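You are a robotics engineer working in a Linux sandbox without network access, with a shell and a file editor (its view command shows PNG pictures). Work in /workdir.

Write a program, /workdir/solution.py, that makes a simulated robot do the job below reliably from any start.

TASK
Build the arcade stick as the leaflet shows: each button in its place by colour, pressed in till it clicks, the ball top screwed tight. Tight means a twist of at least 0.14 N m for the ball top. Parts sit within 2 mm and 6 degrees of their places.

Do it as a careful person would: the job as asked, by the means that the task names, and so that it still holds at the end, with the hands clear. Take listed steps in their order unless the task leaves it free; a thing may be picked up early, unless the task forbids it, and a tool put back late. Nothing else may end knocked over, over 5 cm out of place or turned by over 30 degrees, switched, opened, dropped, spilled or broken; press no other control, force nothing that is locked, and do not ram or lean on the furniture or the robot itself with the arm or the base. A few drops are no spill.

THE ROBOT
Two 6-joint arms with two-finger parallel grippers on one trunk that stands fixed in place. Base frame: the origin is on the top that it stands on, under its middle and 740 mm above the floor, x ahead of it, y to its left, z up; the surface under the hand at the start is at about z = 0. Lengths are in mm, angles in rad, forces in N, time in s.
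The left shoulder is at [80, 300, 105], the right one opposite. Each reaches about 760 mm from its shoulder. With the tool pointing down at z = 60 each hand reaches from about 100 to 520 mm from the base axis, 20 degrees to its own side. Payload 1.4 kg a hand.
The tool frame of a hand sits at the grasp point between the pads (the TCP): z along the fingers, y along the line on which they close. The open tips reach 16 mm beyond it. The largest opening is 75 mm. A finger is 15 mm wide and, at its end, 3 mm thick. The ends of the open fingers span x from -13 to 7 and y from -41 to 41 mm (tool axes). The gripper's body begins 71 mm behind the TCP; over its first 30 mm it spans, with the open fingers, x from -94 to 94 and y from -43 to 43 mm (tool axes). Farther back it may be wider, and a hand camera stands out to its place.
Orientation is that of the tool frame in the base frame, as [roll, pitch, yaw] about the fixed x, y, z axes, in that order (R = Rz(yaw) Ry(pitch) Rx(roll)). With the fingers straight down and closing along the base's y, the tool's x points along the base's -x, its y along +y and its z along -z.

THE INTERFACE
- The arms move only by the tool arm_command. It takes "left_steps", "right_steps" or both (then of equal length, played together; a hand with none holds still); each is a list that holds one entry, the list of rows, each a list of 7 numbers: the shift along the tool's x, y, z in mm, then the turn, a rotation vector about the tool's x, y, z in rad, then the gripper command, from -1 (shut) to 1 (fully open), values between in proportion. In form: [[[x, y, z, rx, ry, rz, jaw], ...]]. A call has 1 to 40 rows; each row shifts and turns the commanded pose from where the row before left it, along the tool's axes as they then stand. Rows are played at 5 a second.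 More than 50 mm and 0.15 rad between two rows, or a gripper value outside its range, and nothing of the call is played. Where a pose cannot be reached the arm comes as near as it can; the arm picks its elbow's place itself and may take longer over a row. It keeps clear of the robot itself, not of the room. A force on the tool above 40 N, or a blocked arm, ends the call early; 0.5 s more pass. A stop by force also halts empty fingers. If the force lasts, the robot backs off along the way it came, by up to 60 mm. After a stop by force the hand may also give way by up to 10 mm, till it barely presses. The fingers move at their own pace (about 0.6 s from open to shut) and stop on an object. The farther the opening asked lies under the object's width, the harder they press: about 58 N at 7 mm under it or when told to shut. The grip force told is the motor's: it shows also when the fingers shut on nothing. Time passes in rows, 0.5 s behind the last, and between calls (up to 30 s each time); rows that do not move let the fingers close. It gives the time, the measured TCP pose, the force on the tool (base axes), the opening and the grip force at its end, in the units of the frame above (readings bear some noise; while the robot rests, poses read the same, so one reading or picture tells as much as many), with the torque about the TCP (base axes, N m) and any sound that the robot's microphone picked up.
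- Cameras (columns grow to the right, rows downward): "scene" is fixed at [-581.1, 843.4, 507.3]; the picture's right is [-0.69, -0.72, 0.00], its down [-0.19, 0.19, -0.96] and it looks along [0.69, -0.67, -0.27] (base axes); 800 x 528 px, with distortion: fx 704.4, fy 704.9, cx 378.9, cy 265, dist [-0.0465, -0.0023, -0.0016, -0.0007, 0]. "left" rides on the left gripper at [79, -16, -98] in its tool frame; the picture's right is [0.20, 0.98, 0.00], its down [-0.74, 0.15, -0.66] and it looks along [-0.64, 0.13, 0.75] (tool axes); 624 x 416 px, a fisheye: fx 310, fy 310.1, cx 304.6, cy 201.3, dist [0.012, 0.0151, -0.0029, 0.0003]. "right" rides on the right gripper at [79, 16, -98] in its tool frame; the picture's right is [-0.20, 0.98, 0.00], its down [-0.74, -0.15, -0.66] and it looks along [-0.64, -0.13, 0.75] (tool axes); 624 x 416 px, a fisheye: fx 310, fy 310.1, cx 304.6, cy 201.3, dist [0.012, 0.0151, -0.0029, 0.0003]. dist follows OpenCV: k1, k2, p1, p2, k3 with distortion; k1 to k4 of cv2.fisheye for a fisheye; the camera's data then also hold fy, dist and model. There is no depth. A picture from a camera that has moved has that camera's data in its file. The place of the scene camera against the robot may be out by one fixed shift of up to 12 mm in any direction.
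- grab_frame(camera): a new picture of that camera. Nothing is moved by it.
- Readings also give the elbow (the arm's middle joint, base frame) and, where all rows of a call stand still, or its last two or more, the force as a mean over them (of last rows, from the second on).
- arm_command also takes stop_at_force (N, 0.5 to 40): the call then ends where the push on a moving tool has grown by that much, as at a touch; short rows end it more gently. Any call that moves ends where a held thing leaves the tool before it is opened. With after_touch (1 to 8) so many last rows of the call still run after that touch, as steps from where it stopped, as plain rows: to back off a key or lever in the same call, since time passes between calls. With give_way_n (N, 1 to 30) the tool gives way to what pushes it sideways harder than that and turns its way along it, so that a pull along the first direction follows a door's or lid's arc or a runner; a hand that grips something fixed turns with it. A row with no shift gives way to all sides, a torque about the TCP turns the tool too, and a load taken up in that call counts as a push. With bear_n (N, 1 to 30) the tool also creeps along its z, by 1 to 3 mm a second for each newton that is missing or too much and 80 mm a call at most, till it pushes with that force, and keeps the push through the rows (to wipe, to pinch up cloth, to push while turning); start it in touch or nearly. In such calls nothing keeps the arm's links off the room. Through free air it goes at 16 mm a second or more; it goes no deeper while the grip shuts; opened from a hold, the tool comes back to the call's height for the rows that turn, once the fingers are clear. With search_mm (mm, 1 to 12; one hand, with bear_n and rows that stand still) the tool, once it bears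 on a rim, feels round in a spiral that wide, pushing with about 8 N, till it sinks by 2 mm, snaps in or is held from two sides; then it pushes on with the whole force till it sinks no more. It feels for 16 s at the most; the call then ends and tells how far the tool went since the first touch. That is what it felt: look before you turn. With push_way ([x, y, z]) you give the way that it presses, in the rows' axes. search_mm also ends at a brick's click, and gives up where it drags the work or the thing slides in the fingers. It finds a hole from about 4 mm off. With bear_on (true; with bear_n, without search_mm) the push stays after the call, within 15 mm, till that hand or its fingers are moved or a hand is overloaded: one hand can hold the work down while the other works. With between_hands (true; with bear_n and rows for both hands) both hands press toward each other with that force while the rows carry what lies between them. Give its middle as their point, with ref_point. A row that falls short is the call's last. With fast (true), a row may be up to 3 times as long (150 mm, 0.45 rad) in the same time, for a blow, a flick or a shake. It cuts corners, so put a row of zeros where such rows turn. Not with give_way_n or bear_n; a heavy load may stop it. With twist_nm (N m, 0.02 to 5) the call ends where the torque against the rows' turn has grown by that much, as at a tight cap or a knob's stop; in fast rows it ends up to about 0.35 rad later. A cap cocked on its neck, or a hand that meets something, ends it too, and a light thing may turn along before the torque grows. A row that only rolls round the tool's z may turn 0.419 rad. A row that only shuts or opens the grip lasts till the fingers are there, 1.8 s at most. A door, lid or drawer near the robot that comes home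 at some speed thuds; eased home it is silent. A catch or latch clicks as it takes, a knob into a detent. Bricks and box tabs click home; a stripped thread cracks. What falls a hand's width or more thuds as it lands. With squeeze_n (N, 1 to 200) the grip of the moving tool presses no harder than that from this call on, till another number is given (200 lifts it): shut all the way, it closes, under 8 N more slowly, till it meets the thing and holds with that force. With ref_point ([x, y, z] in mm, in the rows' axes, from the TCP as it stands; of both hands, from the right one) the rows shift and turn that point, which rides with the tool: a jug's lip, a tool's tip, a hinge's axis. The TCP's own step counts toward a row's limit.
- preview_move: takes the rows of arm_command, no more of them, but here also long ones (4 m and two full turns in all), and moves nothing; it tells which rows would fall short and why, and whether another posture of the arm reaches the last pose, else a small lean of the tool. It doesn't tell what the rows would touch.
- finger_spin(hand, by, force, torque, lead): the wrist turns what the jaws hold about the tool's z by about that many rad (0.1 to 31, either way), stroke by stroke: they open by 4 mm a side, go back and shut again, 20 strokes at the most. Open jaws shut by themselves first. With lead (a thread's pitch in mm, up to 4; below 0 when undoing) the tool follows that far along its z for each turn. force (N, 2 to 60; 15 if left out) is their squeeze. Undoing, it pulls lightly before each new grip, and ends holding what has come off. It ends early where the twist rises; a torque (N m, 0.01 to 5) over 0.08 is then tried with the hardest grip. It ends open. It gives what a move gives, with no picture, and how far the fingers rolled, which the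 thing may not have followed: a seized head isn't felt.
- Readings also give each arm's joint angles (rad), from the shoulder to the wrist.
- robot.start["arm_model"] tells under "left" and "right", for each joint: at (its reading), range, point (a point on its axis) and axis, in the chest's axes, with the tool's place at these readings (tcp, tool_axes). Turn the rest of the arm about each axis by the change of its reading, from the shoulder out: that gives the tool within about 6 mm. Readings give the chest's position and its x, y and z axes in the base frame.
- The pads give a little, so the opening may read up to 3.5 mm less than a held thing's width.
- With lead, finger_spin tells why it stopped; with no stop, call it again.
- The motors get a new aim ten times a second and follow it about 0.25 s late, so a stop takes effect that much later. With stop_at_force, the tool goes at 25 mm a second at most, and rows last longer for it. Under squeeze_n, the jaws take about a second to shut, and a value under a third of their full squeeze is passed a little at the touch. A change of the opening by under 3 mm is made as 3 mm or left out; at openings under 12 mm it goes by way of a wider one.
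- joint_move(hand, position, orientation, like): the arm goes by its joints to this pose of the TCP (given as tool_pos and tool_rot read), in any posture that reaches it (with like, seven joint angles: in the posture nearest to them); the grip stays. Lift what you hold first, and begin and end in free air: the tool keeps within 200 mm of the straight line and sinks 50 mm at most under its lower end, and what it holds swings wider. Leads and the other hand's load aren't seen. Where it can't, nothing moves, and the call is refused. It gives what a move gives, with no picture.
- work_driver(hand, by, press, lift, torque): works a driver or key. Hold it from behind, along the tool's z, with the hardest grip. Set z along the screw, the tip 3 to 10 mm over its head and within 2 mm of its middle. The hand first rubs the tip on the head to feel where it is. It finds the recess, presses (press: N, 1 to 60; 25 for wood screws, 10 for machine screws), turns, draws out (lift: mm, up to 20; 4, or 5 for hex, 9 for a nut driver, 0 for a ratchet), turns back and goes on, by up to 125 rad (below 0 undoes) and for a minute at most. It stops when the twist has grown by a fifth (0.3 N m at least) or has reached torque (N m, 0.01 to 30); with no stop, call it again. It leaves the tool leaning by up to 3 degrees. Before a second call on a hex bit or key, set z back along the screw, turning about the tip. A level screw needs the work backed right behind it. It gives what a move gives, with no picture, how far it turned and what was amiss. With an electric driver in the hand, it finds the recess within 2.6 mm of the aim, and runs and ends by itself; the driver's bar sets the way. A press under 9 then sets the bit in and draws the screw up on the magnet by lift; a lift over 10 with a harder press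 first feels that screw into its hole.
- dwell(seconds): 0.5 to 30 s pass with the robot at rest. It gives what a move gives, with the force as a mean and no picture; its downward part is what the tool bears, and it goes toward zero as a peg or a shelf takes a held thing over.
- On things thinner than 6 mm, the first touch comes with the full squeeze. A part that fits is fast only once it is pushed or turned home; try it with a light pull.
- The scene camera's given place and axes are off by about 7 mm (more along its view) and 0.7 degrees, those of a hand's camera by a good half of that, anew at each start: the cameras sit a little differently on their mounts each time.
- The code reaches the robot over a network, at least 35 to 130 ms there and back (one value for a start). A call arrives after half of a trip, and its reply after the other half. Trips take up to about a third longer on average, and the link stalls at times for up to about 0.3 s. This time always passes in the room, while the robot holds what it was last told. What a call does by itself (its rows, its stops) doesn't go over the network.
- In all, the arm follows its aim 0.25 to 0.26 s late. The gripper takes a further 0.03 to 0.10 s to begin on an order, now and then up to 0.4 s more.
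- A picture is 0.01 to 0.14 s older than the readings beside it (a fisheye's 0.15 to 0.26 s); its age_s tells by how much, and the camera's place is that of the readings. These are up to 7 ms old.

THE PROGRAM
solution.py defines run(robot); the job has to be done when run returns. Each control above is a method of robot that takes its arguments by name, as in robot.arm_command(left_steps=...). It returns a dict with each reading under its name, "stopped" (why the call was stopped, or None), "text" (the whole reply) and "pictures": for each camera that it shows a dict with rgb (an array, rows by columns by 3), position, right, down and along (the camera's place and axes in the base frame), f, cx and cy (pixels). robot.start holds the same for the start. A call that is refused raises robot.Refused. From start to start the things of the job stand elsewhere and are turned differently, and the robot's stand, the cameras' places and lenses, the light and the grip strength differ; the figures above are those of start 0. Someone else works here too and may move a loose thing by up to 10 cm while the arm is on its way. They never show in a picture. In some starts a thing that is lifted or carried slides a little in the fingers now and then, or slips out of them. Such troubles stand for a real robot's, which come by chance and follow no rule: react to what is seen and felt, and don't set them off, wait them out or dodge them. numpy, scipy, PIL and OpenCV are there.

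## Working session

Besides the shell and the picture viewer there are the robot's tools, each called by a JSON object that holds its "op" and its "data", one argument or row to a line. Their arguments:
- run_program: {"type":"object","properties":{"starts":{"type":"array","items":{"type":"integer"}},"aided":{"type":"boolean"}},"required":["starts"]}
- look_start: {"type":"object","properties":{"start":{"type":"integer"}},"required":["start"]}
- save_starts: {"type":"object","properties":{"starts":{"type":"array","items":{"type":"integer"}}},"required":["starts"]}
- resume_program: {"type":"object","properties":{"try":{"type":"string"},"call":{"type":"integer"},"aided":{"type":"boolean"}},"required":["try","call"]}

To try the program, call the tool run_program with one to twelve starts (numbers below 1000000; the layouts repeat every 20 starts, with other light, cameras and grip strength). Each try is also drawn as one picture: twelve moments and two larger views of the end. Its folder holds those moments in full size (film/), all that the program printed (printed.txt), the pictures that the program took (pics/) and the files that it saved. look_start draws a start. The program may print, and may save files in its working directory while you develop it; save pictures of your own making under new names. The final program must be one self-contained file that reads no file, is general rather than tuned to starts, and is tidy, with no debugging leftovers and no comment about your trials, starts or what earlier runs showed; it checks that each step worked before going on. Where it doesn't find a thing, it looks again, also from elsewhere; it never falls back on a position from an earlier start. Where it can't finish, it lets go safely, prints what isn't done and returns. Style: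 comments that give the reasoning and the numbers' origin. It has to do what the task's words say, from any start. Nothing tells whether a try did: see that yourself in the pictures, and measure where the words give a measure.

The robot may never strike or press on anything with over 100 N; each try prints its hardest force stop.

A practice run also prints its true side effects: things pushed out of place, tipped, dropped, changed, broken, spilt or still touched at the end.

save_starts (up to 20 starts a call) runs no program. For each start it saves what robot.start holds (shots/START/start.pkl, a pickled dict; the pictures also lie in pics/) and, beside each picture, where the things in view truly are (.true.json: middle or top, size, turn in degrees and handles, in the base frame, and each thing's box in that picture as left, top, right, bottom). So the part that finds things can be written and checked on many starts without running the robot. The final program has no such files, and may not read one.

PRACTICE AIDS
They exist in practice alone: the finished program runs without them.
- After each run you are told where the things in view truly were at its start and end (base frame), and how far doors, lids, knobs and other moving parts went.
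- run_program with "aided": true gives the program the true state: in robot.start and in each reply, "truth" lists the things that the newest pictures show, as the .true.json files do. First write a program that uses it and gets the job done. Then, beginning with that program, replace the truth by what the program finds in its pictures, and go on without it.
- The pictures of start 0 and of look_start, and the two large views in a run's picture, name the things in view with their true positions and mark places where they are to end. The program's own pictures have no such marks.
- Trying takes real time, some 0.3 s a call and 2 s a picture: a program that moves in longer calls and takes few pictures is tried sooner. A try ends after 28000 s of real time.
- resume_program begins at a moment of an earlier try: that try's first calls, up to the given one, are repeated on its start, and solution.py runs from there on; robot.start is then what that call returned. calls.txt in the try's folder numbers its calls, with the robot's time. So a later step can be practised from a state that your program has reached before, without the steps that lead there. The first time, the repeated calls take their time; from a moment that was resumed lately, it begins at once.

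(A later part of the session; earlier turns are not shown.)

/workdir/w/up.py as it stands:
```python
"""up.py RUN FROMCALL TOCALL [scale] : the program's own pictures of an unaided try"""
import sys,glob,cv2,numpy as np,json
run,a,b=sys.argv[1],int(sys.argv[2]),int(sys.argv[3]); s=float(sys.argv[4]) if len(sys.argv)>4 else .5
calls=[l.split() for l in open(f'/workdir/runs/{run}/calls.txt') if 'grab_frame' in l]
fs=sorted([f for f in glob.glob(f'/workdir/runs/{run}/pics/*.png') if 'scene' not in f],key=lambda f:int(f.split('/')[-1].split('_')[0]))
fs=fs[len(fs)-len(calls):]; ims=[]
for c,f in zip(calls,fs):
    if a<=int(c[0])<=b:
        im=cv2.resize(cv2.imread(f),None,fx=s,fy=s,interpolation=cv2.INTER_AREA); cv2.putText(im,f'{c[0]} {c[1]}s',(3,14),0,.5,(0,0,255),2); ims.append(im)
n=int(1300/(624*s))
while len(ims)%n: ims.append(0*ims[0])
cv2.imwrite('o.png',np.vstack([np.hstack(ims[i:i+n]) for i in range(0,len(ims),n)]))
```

{"op": "run_program", "data": {
  "starts": [28457,66104,115825,182346,247967,331588,402209,489830,571451,646072,725693,861314]
}}

```text
start 28457: the program ran to its end; ended at 844 s after 519 calls; force stops 0; side effects: none; picture: runs/051_start28457/film.png
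truly, at the start (base frame, mm): shaft sleeve middle [399.0, 339.0, 17.0], turned 31.0 degrees; dust washer middle [245.0, 256.0, 12.0], turned -90.0 degrees; teal button middle [430.0, 226.0, 20.0], turned -90.0 degrees; yellow button middle [366.0, -265.0, 20.0], turned 79.0 degrees; red button middle [303.0, 328.0, 20.0], turned 157.0 degrees; purple button middle [305.0, -154.0, 20.0], turned -90.0 degrees; red button middle [453.0, -163.0, 20.0], turned 171.0 degrees; purple button middle [477.0, 322.0, 20.0], turned 20.0 degrees; yellow button middle [274.0, -247.0, 20.0], turned 135.0 degrees; teal button middle [365.0, 226.0, 20.0], turned -90.0 degrees; small white button middle [370.0, 291.0, 20.0], turned -90.0 degrees; small white button middle [470.0, -244.0, 20.0], turned -162.0 degrees; ball top middle [370.0, -154.0, 21.0], turned -90.0 degrees; microfibre cloth middle [335.0, 512.0, 15.0], its own corners [[419.0, 480.0, 9.0], [357.0, 535.0, 1.0], [215.0, 560.0, 1.0], [357.0, 409.0, 1.0]], 26% lying open; arcade stick case middle [350.0, 36.0, 48.0], turned -90.0 degrees; arcade kit mat middle [350.0, 36.0, 7.0], turned -90.0 degrees
truly, at the end (base frame, mm): shaft sleeve middle [347.0, 124.0, 69.0], turned 9.0 degrees; dust washer middle [347.0, 124.0, 57.0], turned -104.0 degrees; teal button middle [319.0, -71.0, 48.0], turned -136.0 degrees; yellow button middle [326.0, -34.0, 48.0], turned 125.0 degrees; red button middle [367.0, -34.0, 48.0], turned 112.0 degrees; purple button middle [360.0, -71.0, 48.0], turned -120.0 degrees; red button middle [313.0, 40.0, 48.0], turned -144.0 degrees; purple button middle [326.0, 3.0, 48.0], turned -25.0 degrees; yellow button middle [367.0, 3.0, 48.0], turned 166.0 degrees; teal button middle [354.0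, 40.0, 48.0], turned -120.0 degrees; small white button middle [416.0, 58.0, 48.0], turned -120.0 degrees; small white button middle [416.0, 20.0, 48.0], turned -116.0 degrees; ball top middle [346.0, 124.0, 99.0], turned -45.0 degrees; microfibre cloth middle [335.0, 512.0, 15.0], its own corners [[419.0, 480.0, 9.0], [357.0, 535.0, 1.0], [215.0, 560.0, 1.0], [357.0, 409.0, 1.0]], 26% lying open; arcade stick case middle [350.0, 36.0, 48.0], turned -90.0 degrees; arcade kit mat middle [350.0, 36.0, 7.0], turned -90.0 degrees
The arcade stick is built.

start 66104: the program ran to its end; ended at 846 s after 542 calls; force stops 0; side effects: none; picture: runs/051_start66104/film.png
truly, at the start (base frame, mm): shaft sleeve middle [416.0, 415.0, 13.0], turned -123.0 degrees; dust washer middle [195.0, 306.0, 12.0], turned -90.0 degrees; teal button middle [437.0, 256.0, 20.0], turned 62.0 degrees; yellow button middle [321.0, -302.0, 16.0], turned 136.0 degrees; red button middle [248.0, 321.0, 20.0], turned -4.0 degrees; purple button middle [255.0, -104.0, 20.0], turned -90.0 degrees; red button middle [385.0, -104.0, 20.0], turned -90.0 degrees; purple button middle [432.0, 330.0, 20.0], turned 153.0 degrees; yellow button middle [185.0, -145.0, 20.0], turned 50.0 degrees; teal button middle [315.0, 276.0, 20.0], turned -90.0 degrees; small white button middle [332.0, 324.0, 20.0], turned 178.0 degrees; small white button middle [414.0, -291.0, 16.0], turned -141.0 degrees; ball top middle [320.0, -104.0, 21.0], turned -90.0 degrees; arcade stick case middle [300.0, 86.0, 48.0], turned -90.0 degrees; arcade stick leaflet middle [581.0, 117.0, 133.0], turned -91.0 degrees; arcade kit mat middle [300.0, 86.0, 7.0], turned -90.0 degrees
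truly, at the end (base frame, mm): shaft sleeve middle [297.0, 174.0, 69.0], turned -173.0 degrees; dust washer middle [297.0, 174.0, 57.0], turned -166.0 degrees; teal button middle [269.0, -21.0, 48.0], turned 45.0 degrees; yellow button middle [317.0, 53.0, 48.0], turned -164.0 degrees; red button middle [263.0, 90.0, 48.0], turned -79.0 degrees; purple button middle [310.0, -21.0, 48.0], turned -75.0 degrees; red button middle [317.0, 16.0, 48.0], turned -60.0 degrees; purple button middle [276.0, 53.0, 48.0], turned 78.0 degrees; yellow button middle [276.0, 16.0, 48.0], turned 65.0 degrees; teal button middle [304.0, 90.0, 48.0], turned -120.0 degrees; small white button middle [366.0, 108.0, 48.0], turned 103.0 degrees; small white button middle [366.0, 70.0, 48.0], turned -96.0 degrees; ball top middle [296.0, 174.0, 99.0], turned -60.0 degrees; microfibre cloth middle [285.0, 562.0, 15.0], its own corners [[369.0, 530.0, 9.0], [307.0, 585.0, 1.0], [165.0, 610.0, 1.0], [307.0, 459.0, 1.0]], 26% lying open; arcade stick case middle [300.0, 86.0, 48.0], turned -90.0 degrees; arcade kit mat middle [300.0, 86.0, 7.0], turned -90.0 degrees
The arcade stick is built.

start 115825: the program ran to its end; ended at 853 s after 530 calls; force stops 0; side effects: none; picture: runs/051_start115825/film.png
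truly, at the start (base frame, mm): shaft sleeve middle [232.0, 248.0, 17.0], turned 60.0 degrees; dust washer middle [245.0, 306.0, 12.0], turned -90.0 degrees; teal button middle [430.0, 276.0, 20.0], turned -90.0 degrees; yellow button middle [401.0, -232.0, 20.0], turned 174.0 degrees; red button middle [335.0, 354.0, 20.0], turned -63.0 degrees; purple button middle [305.0, -104.0, 20.0], turned -90.0 degrees; red button middle [435.0, -104.0, 20.0], turned -90.0 degrees; purple button middle [483.0, 367.0, 20.0], turned 64.0 degrees; yellow button middle [277.0, -201.0, 20.0], turned 87.0 degrees; teal button middle [350.0, 287.0, 20.0], turned -30.0 degrees; small white button middle [405.0, 387.0, 20.0], turned -95.0 degrees; small white button middle [523.0, -219.0, 16.0], turned 6.0 degrees; ball top middle [370.0, -104.0, 21.0], turned -90.0 degrees; arcade stick case middle [350.0, 86.0, 48.0], turned -90.0 degrees; arcade stick leaflet middle [624.0, 179.0, 133.0], turned -89.0 degrees; arcade kit mat middle [350.0, 86.0, 7.0], turned -90.0 degrees
truly, at the end (base frame, mm): shaft sleeve middle [347.0, 174.0, 69.0], turned -24.0 degrees; dust washer middle [347.0, 174.0, 57.0], turned -121.0 degrees; teal button middle [354.0, 90.0, 48.0], turned -120.0 degrees; yellow button middle [367.0, 53.0, 48.0], turned -156.0 degrees; red button middle [367.0, 16.0, 48.0], turned -124.0 degrees; purple button middle [360.0, -21.0, 48.0], turned -75.0 degrees; red button middle [313.0, 90.0, 48.0], turned -34.0 degrees; purple button middle [326.0, 53.0, 48.0], turned -11.0 degrees; yellow button middle [326.0, 16.0, 48.0], turned 103.0 degrees; teal button middle [319.0, -21.0, 48.0], turned -74.0 degrees; small white button middle [416.0, 70.0, 48.0], turned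 -140.0 degrees; small white button middle [416.0, 108.0, 48.0], turned 37.0 degrees; ball top middle [346.0, 174.0, 99.0], turned -60.0 degrees; microfibre cloth middle [335.0, 562.0, 15.0], its own corners [[419.0, 530.0, 9.0], [357.0, 585.0, 1.0], [215.0, 610.0, 1.0], [357.0, 459.0, 1.0]], 26% lying open; arcade stick case middle [350.0, 86.0, 48.0], turned -90.0 degrees; arcade stick leaflet middle [624.0, 179.0, 133.0], turned -89.0 degrees
The arcade stick is built.

start 182346: the program ran to its end; ended at 858 s after 528 calls; force stops 0; side effects: none; picture: runs/051_start182346/film.png
truly, at the start (base frame, mm): shaft sleeve middle [201.0, 356.0, 13.0], turned 73.0 degrees; dust washer middle [245.0, 306.0, 12.0], turned -90.0 degrees; teal button middle [496.0, 186.0, 19.0], turned -150.0 degrees; yellow button middle [392.0, -219.0, 20.0], turned 171.0 degrees; red button middle [305.0, 341.0, 20.0], turned -90.0 degrees; purple button middle [305.0, -104.0, 20.0], turned -90.0 degrees; red button middle [435.0, -104.0, 20.0], turned -90.0 degrees; purple button middle [435.0, 341.0, 20.0], turned -90.0 degrees; yellow button middle [283.0, -216.0, 20.0], turned 78.0 degrees; teal button middle [365.0, 276.0, 20.0], turned -90.0 degrees; small white button middle [370.0, 341.0, 20.0], turned -90.0 degrees; small white button middle [557.0, -193.0, 16.0], turned 12.0 degrees; ball top middle [370.0, -104.0, 21.0], turned -90.0 degrees; arcade stick case middle [350.0, 86.0, 48.0], turned -90.0 degrees; arcade kit mat middle [350.0, 86.0, 7.0], turned -90.0 degrees; microfibre cloth middle [335.0, 562.0, 15.0], its own corners [[419.0, 530.0, 9.0], [357.0, 585.0, 1.0], [215.0, 610.0, 1.0], [357.0, 459.0, 1.0]], 26% lying open
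truly, at the end (base frame, mm): shaft sleeve middle [346.0, 174.0, 69.0], turned -24.0 degrees; dust washer middle [347.0, 174.0, 57.0], turned -120.0 degrees; teal button middle [319.0, -21.0, 48.0], turned 135.0 degrees; yellow button middle [367.0, 53.0, 48.0], turned -159.0 degrees; red button middle [313.0, 90.0, 48.0], turned -150.0 degrees; purple button middle [326.0, 53.0, 48.0], turned -75.0 degrees; red button middle [367.0, 16.0, 48.0], turned -60.0 degrees; purple button middle [360.0, -21.0, 48.0], turned -135.0 degrees; yellow button middle [326.0, 16.0, 48.0], turned 109.0 degrees; teal button middle [354.0, 90.0, 48.0], turned -45.0 degrees; small white button middle [416.0, 70.0, 48.0], turned -120.0 degrees; small white button middle [416.0, 108.0, 48.0], turned 43.0 degrees; ball top middle [346.0, 174.0, 99.0], turned -75.0 degrees; microfibre cloth middle [335.0, 562.0, 15.0], its own corners [[419.0, 530.0, 9.0], [357.0, 585.0, 1.0], [215.0, 610.0, 1.0], [357.0, 459.0, 1.0]], 26% lying open; arcade stick case middle [350.0, 86.0, 48.0], turned -90.0 degrees; arcade kit mat middle [350.0, 86.0, 7.0], turned -90.0 degrees
The arcade stick is built.

start 247967: the program ran to its end; ended at 904 s after 561 calls; force stops 0; side effects: none; picture: runs/051_start247967/film.png
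truly, at the start (base frame, mm): shaft sleeve middle [484.0, 289.0, 17.0], turned 137.0 degrees; dust washer middle [245.0, 206.0, 12.0], turned -90.0 degrees; teal button middle [430.0, 176.0, 20.0], turned -90.0 degrees; yellow button middle [382.0, -289.0, 20.0], turned -76.0 degrees; red button middle [259.0, 274.0, 20.0], turned 136.0 degrees; purple button middle [305.0, -204.0, 20.0], turned -90.0 degrees; red button middle [474.0, -215.0, 20.0], turned -12.0 degrees; purple button middle [435.0, 241.0, 20.0], turned -90.0 degrees; yellow button middle [268.0, -345.0, 18.0], turned 109.0 degrees; teal button middle [365.0, 176.0, 20.0], turned -90.0 degrees; small white button middle [370.0, 241.0, 20.0], turned -90.0 degrees; small white button middle [472.0, -288.0, 20.0], turned 15.0 degrees; ball top middle [370.0, -204.0, 21.0], turned -90.0 degrees; microfibre cloth middle [335.0, 462.0, 15.0], its own corners [[419.0, 430.0, 9.0], [357.0, 485.0, 1.0], [215.0, 510.0, 1.0], [357.0, 359.0, 1.0]], 26% lying open; arcade stick case middle [350.0, -14.0, 48.0], turned -90.0 degrees; arcade kit mat middle [350.0, -14.0, 7.0], turned -90.0 degrees
truly, at the end (base frame, mm): shaft sleeve middle [346.0, 74.0, 69.0], turned 90.0 degrees; dust washer middle [346.0, 74.0, 57.0], turned -102.0 degrees; teal button middle [319.0, -121.0, 48.0], turned -135.0 degrees; yellow button middle [367.0, -47.0, 48.0], turned -31.0 degrees; red button middle [313.0, -10.0, 48.0], turned 106.0 degrees; purple button middle [360.0, -121.0, 48.0], turned -135.0 degrees; red button middle [367.0, -84.0, 48.0], turned -11.0 degrees; purple button middle [326.0, -47.0, 48.0], turned -115.0 degrees; yellow button middle [326.0, -84.0, 48.0], turned -146.0 degrees; teal button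 middle [354.0, -10.0, 48.0], turned -120.0 degrees; small white button middle [416.0, -30.0, 48.0], turned -120.0 degrees; small white button middle [416.0, 8.0, 48.0], turned 60.0 degrees; ball top middle [346.0, 74.0, 99.0], turned -134.0 degrees; microfibre cloth middle [335.0, 462.0, 15.0], its own corners [[419.0, 430.0, 9.0], [357.0, 485.0, 1.0], [215.0, 510.0, 1.0], [357.0, 359.0, 1.0]], 26% lying open; arcade stick case middle [350.0, -14.0, 48.0], turned -90.0 degrees
dust washer: held as it is, it cannot be brought to its place; trying again
The arcade stick is built.

start 331588: the program ran to its end; ended at 1057 s after 625 calls; force stops 0; side effects: none; picture: runs/051_start331588/film.png
truly, at the start (base frame, mm): shaft sleeve middle [194.0, 220.0, 6.0], turned -93.0 degrees; dust washer middle [245.0, 306.0, 12.0], turned -90.0 degrees; teal button middle [430.0, 276.0, 20.0], turned -90.0 degrees; yellow button middle [370.0, -169.0, 20.0], turned -90.0 degrees; red button middle [264.0, 359.0, 20.0], turned 115.0 degrees; purple button middle [204.0, -59.0, 19.0], turned -87.0 degrees; red button middle [435.0, -104.0, 20.0], turned -90.0 degrees; purple button middle [427.0, 384.0, 20.0], turned 84.0 degrees; yellow button middle [282.0, -214.0, 20.0], turned -45.0 degrees; teal button middle [365.0, 276.0, 20.0], turned -90.0 degrees; small white button middle [370.0, 341.0, 20.0], turned -90.0 degrees; small white button middle [435.0, -169.0, 20.0], turned -90.0 degrees; ball top middle [332.0, -110.0, 21.0], turned 149.0 degrees; arcade stick case middle [350.0, 86.0, 48.0], turned -90.0 degrees; arcade kit mat middle [350.0, 86.0, 7.0], turned -90.0 degrees; arcade stick leaflet middle [612.0, 108.0, 133.0], turned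 -89.0 degrees
truly, at the end (base frame, mm): shaft sleeve middle [347.0, 174.0, 69.0], turned 22.0 degrees; dust washer middle [347.0, 175.0, 57.0], turned -120.0 degrees; teal button middle [319.0, -20.0, 48.0], turned -120.0 degrees; yellow button middle [326.0, 17.0, 48.0], turned -60.0 degrees; red button middle [367.0, 16.0, 48.0], turned 43.0 degrees; purple button middle [360.0, -21.0, 48.0], turned -56.0 degrees; red button middle [313.0, 91.0, 48.0], turned -45.0 degrees; purple button middle [326.0, 54.0, 48.0], turned -157.0 degrees; yellow button middle [367.0, 53.0, 48.0], turned -15.0 degrees; teal button middle [354.0, 90.0, 48.0], turned -104.0 degrees; small white button middle [416.0, 108.0, 48.0], turned -119.0 degrees; small white button middle [416.0, 70.0, 48.0], turned -60.0 degrees; ball top middle [346.0, 174.0, 99.0], turned 95.0 degrees; microfibre cloth middle [335.0, 562.0, 15.0], its own corners [[419.0, 530.0, 9.0], [357.0, 585.0, 1.0], [215.0, 610.0, 1.0], [357.0, 459.0, 1.0]], 26% lying open; arcade stick case middle [350.0, 86.0, 48.0], turned -90.0 degrees; arcade kit mat middle [350.0, 86.0, 7.0], turned -90.0 degrees
purple button: the left arm stopped: stopped in row 6 (left hand): the held thing left the tool; the commanded pose is now the measured one; trying again
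purple button: it is not between the fingers; trying again
The arcade stick is built.

start 402209: the program ran to its end; ended at 909 s after 576 calls; force stops 0; side effects: none; picture: runs/051_start402209/film.png
truly, at the start (base frame, mm): shaft sleeve middle [390.0, 291.0, 17.0], turned 90.0 degrees; dust washer middle [245.0, 206.0, 12.0], turned -90.0 degrees; teal button middle [430.0, 176.0, 20.0], turned -90.0 degrees; yellow button middle [405.0, -343.0, 18.0], turned 119.0 degrees; red button middle [313.0, 261.0, 20.0], turned 172.0 degrees; purple button middle [305.0, -204.0, 20.0], turned -90.0 degrees; red button middle [435.0, -204.0, 20.0], turned -90.0 degrees; purple button middle [500.0, 231.0, 18.0], turned -137.0 degrees; yellow button middle [314.0, -379.0, 16.0], turned 162.0 degrees; teal button middle [365.0, 176.0, 20.0], turned -90.0 degrees; small white button middle [370.0, 241.0, 20.0], turned -90.0 degrees; small white button middle [432.0, -286.0, 20.0], turned 127.0 degrees; ball top middle [370.0, -204.0, 21.0], turned -90.0 degrees; microfibre cloth middle [335.0, 462.0, 15.0], its own corners [[419.0, 430.0, 9.0], [357.0, 485.0, 1.0], [215.0, 510.0, 1.0], [357.0, 359.0, 1.0]], 26% lying open; arcade stick case middle [350.0, -14.0, 48.0], turned -90.0 degrees; arcade kit mat middle [350.0, -14.0, 7.0], turned -90.0 degrees
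truly, at the end (base frame, mm): shaft sleeve middle [347.0, 74.0, 69.0], turned 53.0 degrees; dust washer middle [347.0, 74.0, 57.0], turned -106.0 degrees; teal button middle [355.0, -10.0, 48.0], turned -135.0 degrees; yellow button middle [326.0, -84.0, 48.0], turned -136.0 degrees; red button middle [314.0, -10.0, 48.0], turned 164.0 degrees; purple button middle [326.0, -47.0, 48.0], turned -119.0 degrees; red button middle [367.0, -84.0, 48.0], turned -74.0 degrees; purple button middle [360.0, -121.0, 48.0], turned 162.0 degrees; yellow button middle [367.0, -47.0, 48.0], turned -138.0 degrees; teal button middle [319.0, -121.0, 48.0], turned -135.0 degrees; small white button middle [416.0, -30.0, 48.0], turned -120.0 degrees; small white button middle [417.0, 8.0, 48.0], turned 172.0 degrees; ball top middle [347.0, 74.0, 99.0], turned -134.0 degrees; microfibre cloth middle [335.0, 462.0, 15.0], its own corners [[419.0, 430.0, 9.0], [357.0, 485.0, 1.0], [215.0, 510.0, 1.0], [357.0, 359.0, 1.0]], 26% lying open; arcade stick case middle [350.0, -14.0, 48.0], turned -90.0 degrees; arcade kit mat middle [350.0, -14.0, 7.0], turned -90.0 degrees
red button: the left arm stopped: stopped in row 5 (left hand): the held thing left the tool; the commanded pose is now the measured one; trying again
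The arcade stick is built.

start 489830: the program ran to its end; ended at 977 s after 562 calls; force stops 0; side effects: none; picture: runs/051_start489830/film.png
truly, at the start (base frame, mm): shaft sleeve middle [196.0, 152.0, 6.0], turned 86.0 degrees; dust washer middle [245.0, 206.0, 12.0], turned -90.0 degrees; teal button middle [465.0, 166.0, 20.0], turned 50.0 degrees; yellow button middle [373.0, -312.0, 20.0], turned -143.0 degrees; red button middle [283.0, 290.0, 20.0], turned 87.0 degrees; purple button middle [305.0, -204.0, 20.0], turned -90.0 degrees; red button middle [496.0, -233.0, 19.0], turned 144.0 degrees; purple button middle [504.0, 247.0, 18.0], turned -21.0 degrees; yellow button middle [241.0, -320.0, 20.0], turned -107.0 degrees; teal button middle [385.0, 175.0, 20.0], turned 84.0 degrees; small white button middle [385.0, 266.0, 20.0], turned 168.0 degrees; small white button middle [456.0, -364.0, 13.0], turned -85.0 degrees; ball top middle [370.0, -204.0, 21.0], turned -90.0 degrees; microfibre cloth middle [335.0, 462.0, 15.0], its own corners [[419.0, 430.0, 9.0], [357.0, 485.0, 1.0], [215.0, 510.0, 1.0], [357.0, 359.0, 1.0]], 26% lying open; arcade stick case middle [350.0, -14.0, 48.0], turned -90.0 degrees; arcade kit mat middle [350.0, -14.0, 7.0], turned -90.0 degrees
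truly, at the end (base frame, mm): shaft sleeve middle [346.0, 74.0, 69.0], turned 112.0 degrees; dust washer middle [346.0, 74.0, 57.0], turned -150.0 degrees; teal button middle [319.0, -121.0, 48.0], turned 21.0 degrees; yellow button middle [367.0, -47.0, 48.0], turned -98.0 degrees; red button middle [313.0, -10.0, 48.0], turned 43.0 degrees; purple button middle [360.0, -121.0, 48.0], turned -150.0 degrees; red button middle [367.0, -84.0, 48.0], turned 176.0 degrees; purple button middle [326.0, -47.0, 48.0], turned -46.0 degrees; yellow button middle [326.0, -84.0, 48.0], turned -46.0 degrees; teal button middle [354.0, -10.0, 48.0], turned 114.0 degrees; small white button middle [416.0, 8.0, 48.0], turned 124.0 degrees; small white button middle [416.0, -30.0, 48.0], turned 127.0 degrees; ball top middle [346.0, 74.0, 99.0], turned -60.0 degrees; microfibre cloth middle [335.0, 462.0, 15.0], its own corners [[419.0, 430.0, 9.0], [357.0, 485.0, 1.0], [215.0, 510.0, 1.0], [357.0, 359.0, 1.0]], 26% lying open; arcade stick case middle [350.0, -14.0, 48.0], turned -90.0 degrees
The arcade stick is built.

start 571451: the program ran to its end; ended at 928 s after 568 calls; force stops 0; side effects: none; picture: runs/051_start571451/film.png
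truly, at the start (base frame, mm): shaft sleeve middle [232.0, 206.0, 17.0], turned 40.0 degrees; dust washer middle [245.0, 256.0, 12.0], turned -90.0 degrees; teal button middle [459.0, 223.0, 20.0], turned -84.0 degrees; yellow button middle [426.0, -318.0, 16.0], turned 25.0 degrees; red button middle [257.0, 308.0, 20.0], turned -8.0 degrees; purple button middle [305.0, -154.0, 20.0], turned -90.0 degrees; red button middle [471.0, -164.0, 20.0], turned -162.0 degrees; purple button middle [441.0, 309.0, 20.0], turned 13.0 degrees; yellow button middle [258.0, -248.0, 20.0], turned 70.0 degrees; teal button middle [365.0, 226.0, 20.0], turned -90.0 degrees; small white button middle [370.0, 291.0, 20.0], turned -90.0 degrees; small white button middle [454.0, -259.0, 20.0], turned -60.0 degrees; ball top middle [414.0, -163.0, 21.0], turned 129.0 degrees; microfibre cloth middle [335.0, 512.0, 15.0], its own corners [[419.0, 480.0, 9.0], [357.0, 535.0, 1.0], [215.0, 560.0, 1.0], [357.0, 409.0, 1.0]], 26% lying open; arcade stick case middle [350.0, 36.0, 48.0], turned -90.0 degrees; arcade kit mat middle [350.0, 36.0, 7.0], turned -90.0 degrees
truly, at the end (base frame, mm): shaft sleeve middle [346.0, 124.0, 69.0], turned 53.0 degrees; dust washer middle [346.0, 125.0, 57.0], turned -104.0 degrees; teal button middle [319.0, -71.0, 48.0], turned -129.0 degrees; yellow button middle [367.0, 3.0, 48.0], turned 70.0 degrees; red button middle [313.0, 40.0, 48.0], turned -83.0 degrees; purple button middle [326.0, 3.0, 48.0], turned 45.0 degrees; red button middle [367.0, -34.0, 48.0], turned -102.0 degrees; purple button middle [360.0, -71.0, 48.0], turned -32.0 degrees; yellow button middle [326.0, -34.0, 48.0], turned 101.0 degrees; teal button middle [354.0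, 40.0, 48.0], turned -120.0 degrees; small white button middle [416.0, 58.0, 48.0], turned -120.0 degrees; small white button middle [416.0, 20.0, 48.0], turned -15.0 degrees; ball top middle [346.0, 124.0, 99.0], turned 173.0 degrees; microfibre cloth middle [335.0, 512.0, 15.0], its own corners [[419.0, 480.0, 9.0], [357.0, 535.0, 1.0], [215.0, 560.0, 1.0], [357.0, 409.0, 1.0]], 26% lying open; arcade stick case middle [350.0, 36.0, 48.0], turned -90.0 degrees; arcade kit mat middle [350.0, 36.0, 7.0], turned -90.0 degrees
The arcade stick is built.

start 646072: the program ran to its end; ended at 870 s after 545 calls; force stops 0; side effects: none; picture: runs/051_start646072/film.png
truly, at the start (base frame, mm): shaft sleeve middle [478.0, 337.0, 17.0], turned 137.0 degrees; dust washer middle [245.0, 306.0, 12.0], turned -90.0 degrees; teal button middle [477.0, 284.0, 20.0], turned 167.0 degrees; yellow button middle [375.0, -219.0, 20.0], turned -16.0 degrees; red button middle [308.0, 303.0, 20.0], turned -45.0 degrees; purple button middle [320.0, -146.0, 20.0], turned -104.0 degrees; red button middle [435.0, -104.0, 20.0], turned -90.0 degrees; purple button middle [426.0, 396.0, 20.0], turned -42.0 degrees; yellow button middle [271.0, -200.0, 20.0], turned 143.0 degrees; teal button middle [365.0, 276.0, 20.0], turned -90.0 degrees; small white button middle [370.0, 359.0, 20.0], turned 108.0 degrees; small white button middle [516.0, -148.0, 16.0], turned -101.0 degrees; ball top middle [370.0, -104.0, 21.0], turned -90.0 degrees; arcade stick case middle [350.0, 86.0, 48.0], turned -90.0 degrees; arcade kit mat middle [350.0, 86.0, 7.0], turned -90.0 degrees; arcade stick leaflet middle [615.0, 119.0, 133.0], turned -89.0 degrees
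truly, at the end (base frame, mm): shaft sleeve middle [346.0, 174.0, 69.0], turned 143.0 degrees; dust washer middle [346.0, 174.0, 57.0], turned -120.0 degrees; teal button middle [354.0, 90.0, 48.0], turned -178.0 degrees; yellow button middle [367.0, 53.0, 48.0], turned 14.0 degrees; red button middle [313.0, 90.0, 48.0], turned -119.0 degrees; purple button middle [360.0, -21.0, 48.0], turned -88.0 degrees; red button middle [367.0, 16.0, 48.0], turned -135.0 degrees; purple button middle [326.0, 53.0, 48.0], turned -102.0 degrees; yellow button middle [326.0, 16.0, 48.0], turned 159.0 degrees; teal button middle [319.0, -21.0, 48.0], turned -119.0 degrees; small white button middle [416.0, 108.0, 48.0], turned 64.0 degrees; small white button middle [416.0, 70.0, 48.0], turned -71.0 degrees; ball top middle [346.0, 174.0, 99.0], turned -45.0 degrees; microfibre cloth middle [335.0, 562.0, 15.0], its own corners [[419.0, 530.0, 9.0], [357.0, 585.0, 1.0], [215.0, 610.0, 1.0], [357.0, 459.0, 1.0]], 26% lying open; arcade stick case middle [350.0, 86.0, 48.0], turned -90.0 degrees; arcade kit mat middle [350.0, 86.0, 7.0], turned -90.0 degrees
shaft sleeve: the jaws stand at 0 mm; trying again
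The arcade stick is built.

start 725693: the program ran to its end; ended at 872 s after 539 calls; force stops 0; side effects: none; picture: runs/051_start725693/film.png
truly, at the start (base frame, mm): shaft sleeve middle [324.0, 203.0, 17.0], turned 26.0 degrees; dust washer middle [245.0, 256.0, 12.0], turned -90.0 degrees; teal button middle [430.0, 226.0, 20.0], turned -90.0 degrees; yellow button middle [370.0, -219.0, 20.0], turned -90.0 degrees; red button middle [261.0, 331.0, 20.0], turned 11.0 degrees; purple button middle [305.0, -154.0, 20.0], turned -90.0 degrees; red button middle [435.0, -154.0, 20.0], turned -90.0 degrees; purple button middle [468.0, 304.0, 20.0], turned -100.0 degrees; yellow button middle [249.0, -248.0, 20.0], turned -90.0 degrees; teal button middle [365.0, 226.0, 20.0], turned -90.0 degrees; small white button middle [370.0, 320.0, 20.0], turned -17.0 degrees; small white button middle [421.0, -248.0, 20.0], turned 87.0 degrees; ball top middle [370.0, -154.0, 21.0], turned -90.0 degrees; microfibre cloth middle [335.0, 512.0, 15.0], its own corners [[419.0, 480.0, 9.0], [357.0, 535.0, 1.0], [215.0, 560.0, 1.0], [357.0, 409.0, 1.0]], 26% lying open; arcade stick case middle [350.0, 36.0, 48.0], turned -90.0 degrees; arcade kit mat middle [350.0, 36.0, 7.0], turned -90.0 degrees
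truly, at the end (base frame, mm): shaft sleeve middle [346.0, 124.0, 69.0], turned -38.0 degrees; dust washer middle [346.0, 124.0, 57.0], turned -121.0 degrees; teal button middle [354.0, 40.0, 48.0], turned -135.0 degrees; yellow button middle [367.0, 3.0, 48.0], turned -60.0 degrees; red button middle [367.0, -34.0, 48.0], turned -64.0 degrees; purple button middle [326.0, 3.0, 48.0], turned -135.0 degrees; red button middle [313.0, 40.0, 48.0], turned -45.0 degrees; purple button middle [360.0, -71.0, 48.0], turned -144.0 degrees; yellow button middle [326.0, -34.0, 48.0], turned -45.0 degrees; teal button middle [319.0, -71.0, 48.0], turned -150.0 degrees; small white button middle [416.0, 58.0, 48.0], turned -46.0 degrees; small white button middle [416.0, 20.0, 48.0], turned 117.0 degrees; ball top middle [346.0, 124.0, 99.0], turned -90.0 degrees; microfibre cloth middle [335.0, 512.0, 15.0], its own corners [[419.0, 480.0, 9.0], [357.0, 535.0, 1.0], [215.0, 560.0, 1.0], [357.0, 409.0, 1.0]], 26% lying open; arcade stick case middle [350.0, 36.0, 48.0], turned -90.0 degrees; arcade kit mat middle [350.0, 36.0, 7.0], turned -90.0 degrees
The arcade stick is built.

start 861314: the program ran to its end; ended at 887 s after 523 calls; force stops 0; side effects: none; picture: runs/051_start861314/film.png
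truly, at the start (base frame, mm): shaft sleeve middle [144.0, 235.0, 6.0], turned 85.0 degrees; dust washer middle [195.0, 206.0, 12.0], turned -90.0 degrees; teal button middle [446.0, 197.0, 19.0], turned -97.0 degrees; yellow button middle [313.0, -285.0, 20.0], turned 43.0 degrees; red button middle [272.0, 251.0, 20.0], turned 56.0 degrees; purple button middle [257.0, -221.0, 20.0], turned 71.0 degrees; red button middle [430.0, -157.0, 20.0], turned -121.0 degrees; purple button middle [434.0, 288.0, 20.0], turned 162.0 degrees; yellow button middle [222.0, -311.0, 20.0], turned -64.0 degrees; teal button middle [325.0, 205.0, 20.0], turned 5.0 degrees; small white button middle [347.0, 304.0, 20.0], turned -153.0 degrees; small white button middle [431.0, -314.0, 20.0], turned 47.0 degrees; ball top middle [320.0, -204.0, 21.0], turned -90.0 degrees; microfibre cloth middle [285.0, 462.0, 15.0], its own corners [[369.0, 430.0, 9.0], [307.0, 485.0, 1.0], [165.0, 510.0, 1.0], [307.0, 359.0, 1.0]], 26% lying open; arcade stick case middle [300.0, -14.0, 48.0], turned -90.0 degrees; arcade kit mat middle [300.0, -14.0, 7.0], turned -90.0 degrees
truly, at the end (base frame, mm): shaft sleeve middle [296.0, 74.0, 69.0], turned -149.0 degrees; dust washer middle [296.0, 74.0, 57.0], turned -114.0 degrees; teal button middle [304.0, -10.0, 48.0], turned -158.0 degrees; yellow button middle [317.0, -47.0, 48.0], turned 88.0 degrees; red button middle [317.0, -84.0, 48.0], turned 11.0 degrees; purple button middle [310.0, -121.0, 48.0], turned 90.0 degrees; red button middle [263.0, -10.0, 48.0], turned -30.0 degrees; purple button middle [276.0, -47.0, 48.0], turned 101.0 degrees; yellow button middle [276.0, -84.0, 48.0], turned 25.0 degrees; teal button middle [269.0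, -121.0, 48.0], turned -40.0 degrees; small white button middle [366.0, 8.0, 48.0], turned 162.0 degrees; small white button middle [366.0, -30.0, 48.0], turned 92.0 degrees; ball top middle [296.0, 74.0, 99.0], turned -119.0 degrees; microfibre cloth middle [285.0, 462.0, 15.0], its own corners [[369.0, 430.0, 9.0], [307.0, 485.0, 1.0], [165.0, 510.0, 1.0], [307.0, 359.0, 1.0]], 26% lying open; arcade stick case middle [300.0, -14.0, 48.0], turned -90.0 degrees; arcade kit mat middle [300.0, -14.0, 7.0], turned -90.0 degrees
The arcade stick is built.
```

```bash
cd /workdir; cmp solution.py runs/051_start646072/solution.py && echo same; cd w; python3 up.py 051_start646072 320 385 0.25; cp o.png oa.png; python3 up.py 051_start247967 335 400 0.25; python3 -c "
import cv2,numpy as np
cv2.imwrite('o3.png',np.vstack([cv2.imread('oa.png'),cv2.imread('o.png')]))"; sed -n 1,16p ../solution.py
```

```text
same
"""Builds the arcade stick: ten snap-in buttons by colour, then the shaft's sleeve, dust washer and ball top.

The arms are soft and their readings are several mm off, while the parts fit to half a mm. So:

1. Each hand camera finds its own place from the fingers. Each arm is then calibrated against the print on
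   the case's panel, and the same pictures map the table and the loose parts on it.
2. For each step, a part is chosen and measured again from close by till the hand stands right over it.
   One that cannot go to its seat as it is held (a lying one, say) is set down and taken anew.
3. The held part is steered by pictures that show both it and the panel, so the arm's errors drop out.
   It is lowered by feel, let go, and looked for in its place.
4. A button is pressed till it is heard to snap. The ball is screwed down till it is seen to be home and
   the twist read at rest is well over what the task asks for.

A step that fails raises Trouble. What is held is then put down, or else the table is looked over again,
and the step begins anew.
"""
```

View /workdir/w/o3.png

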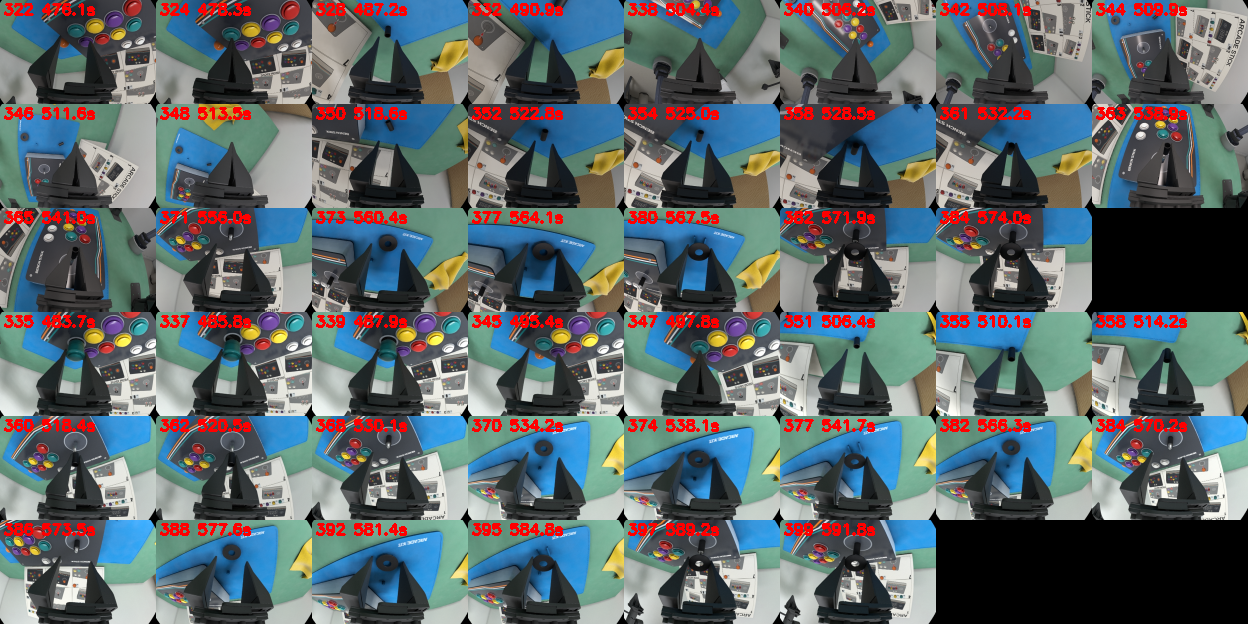

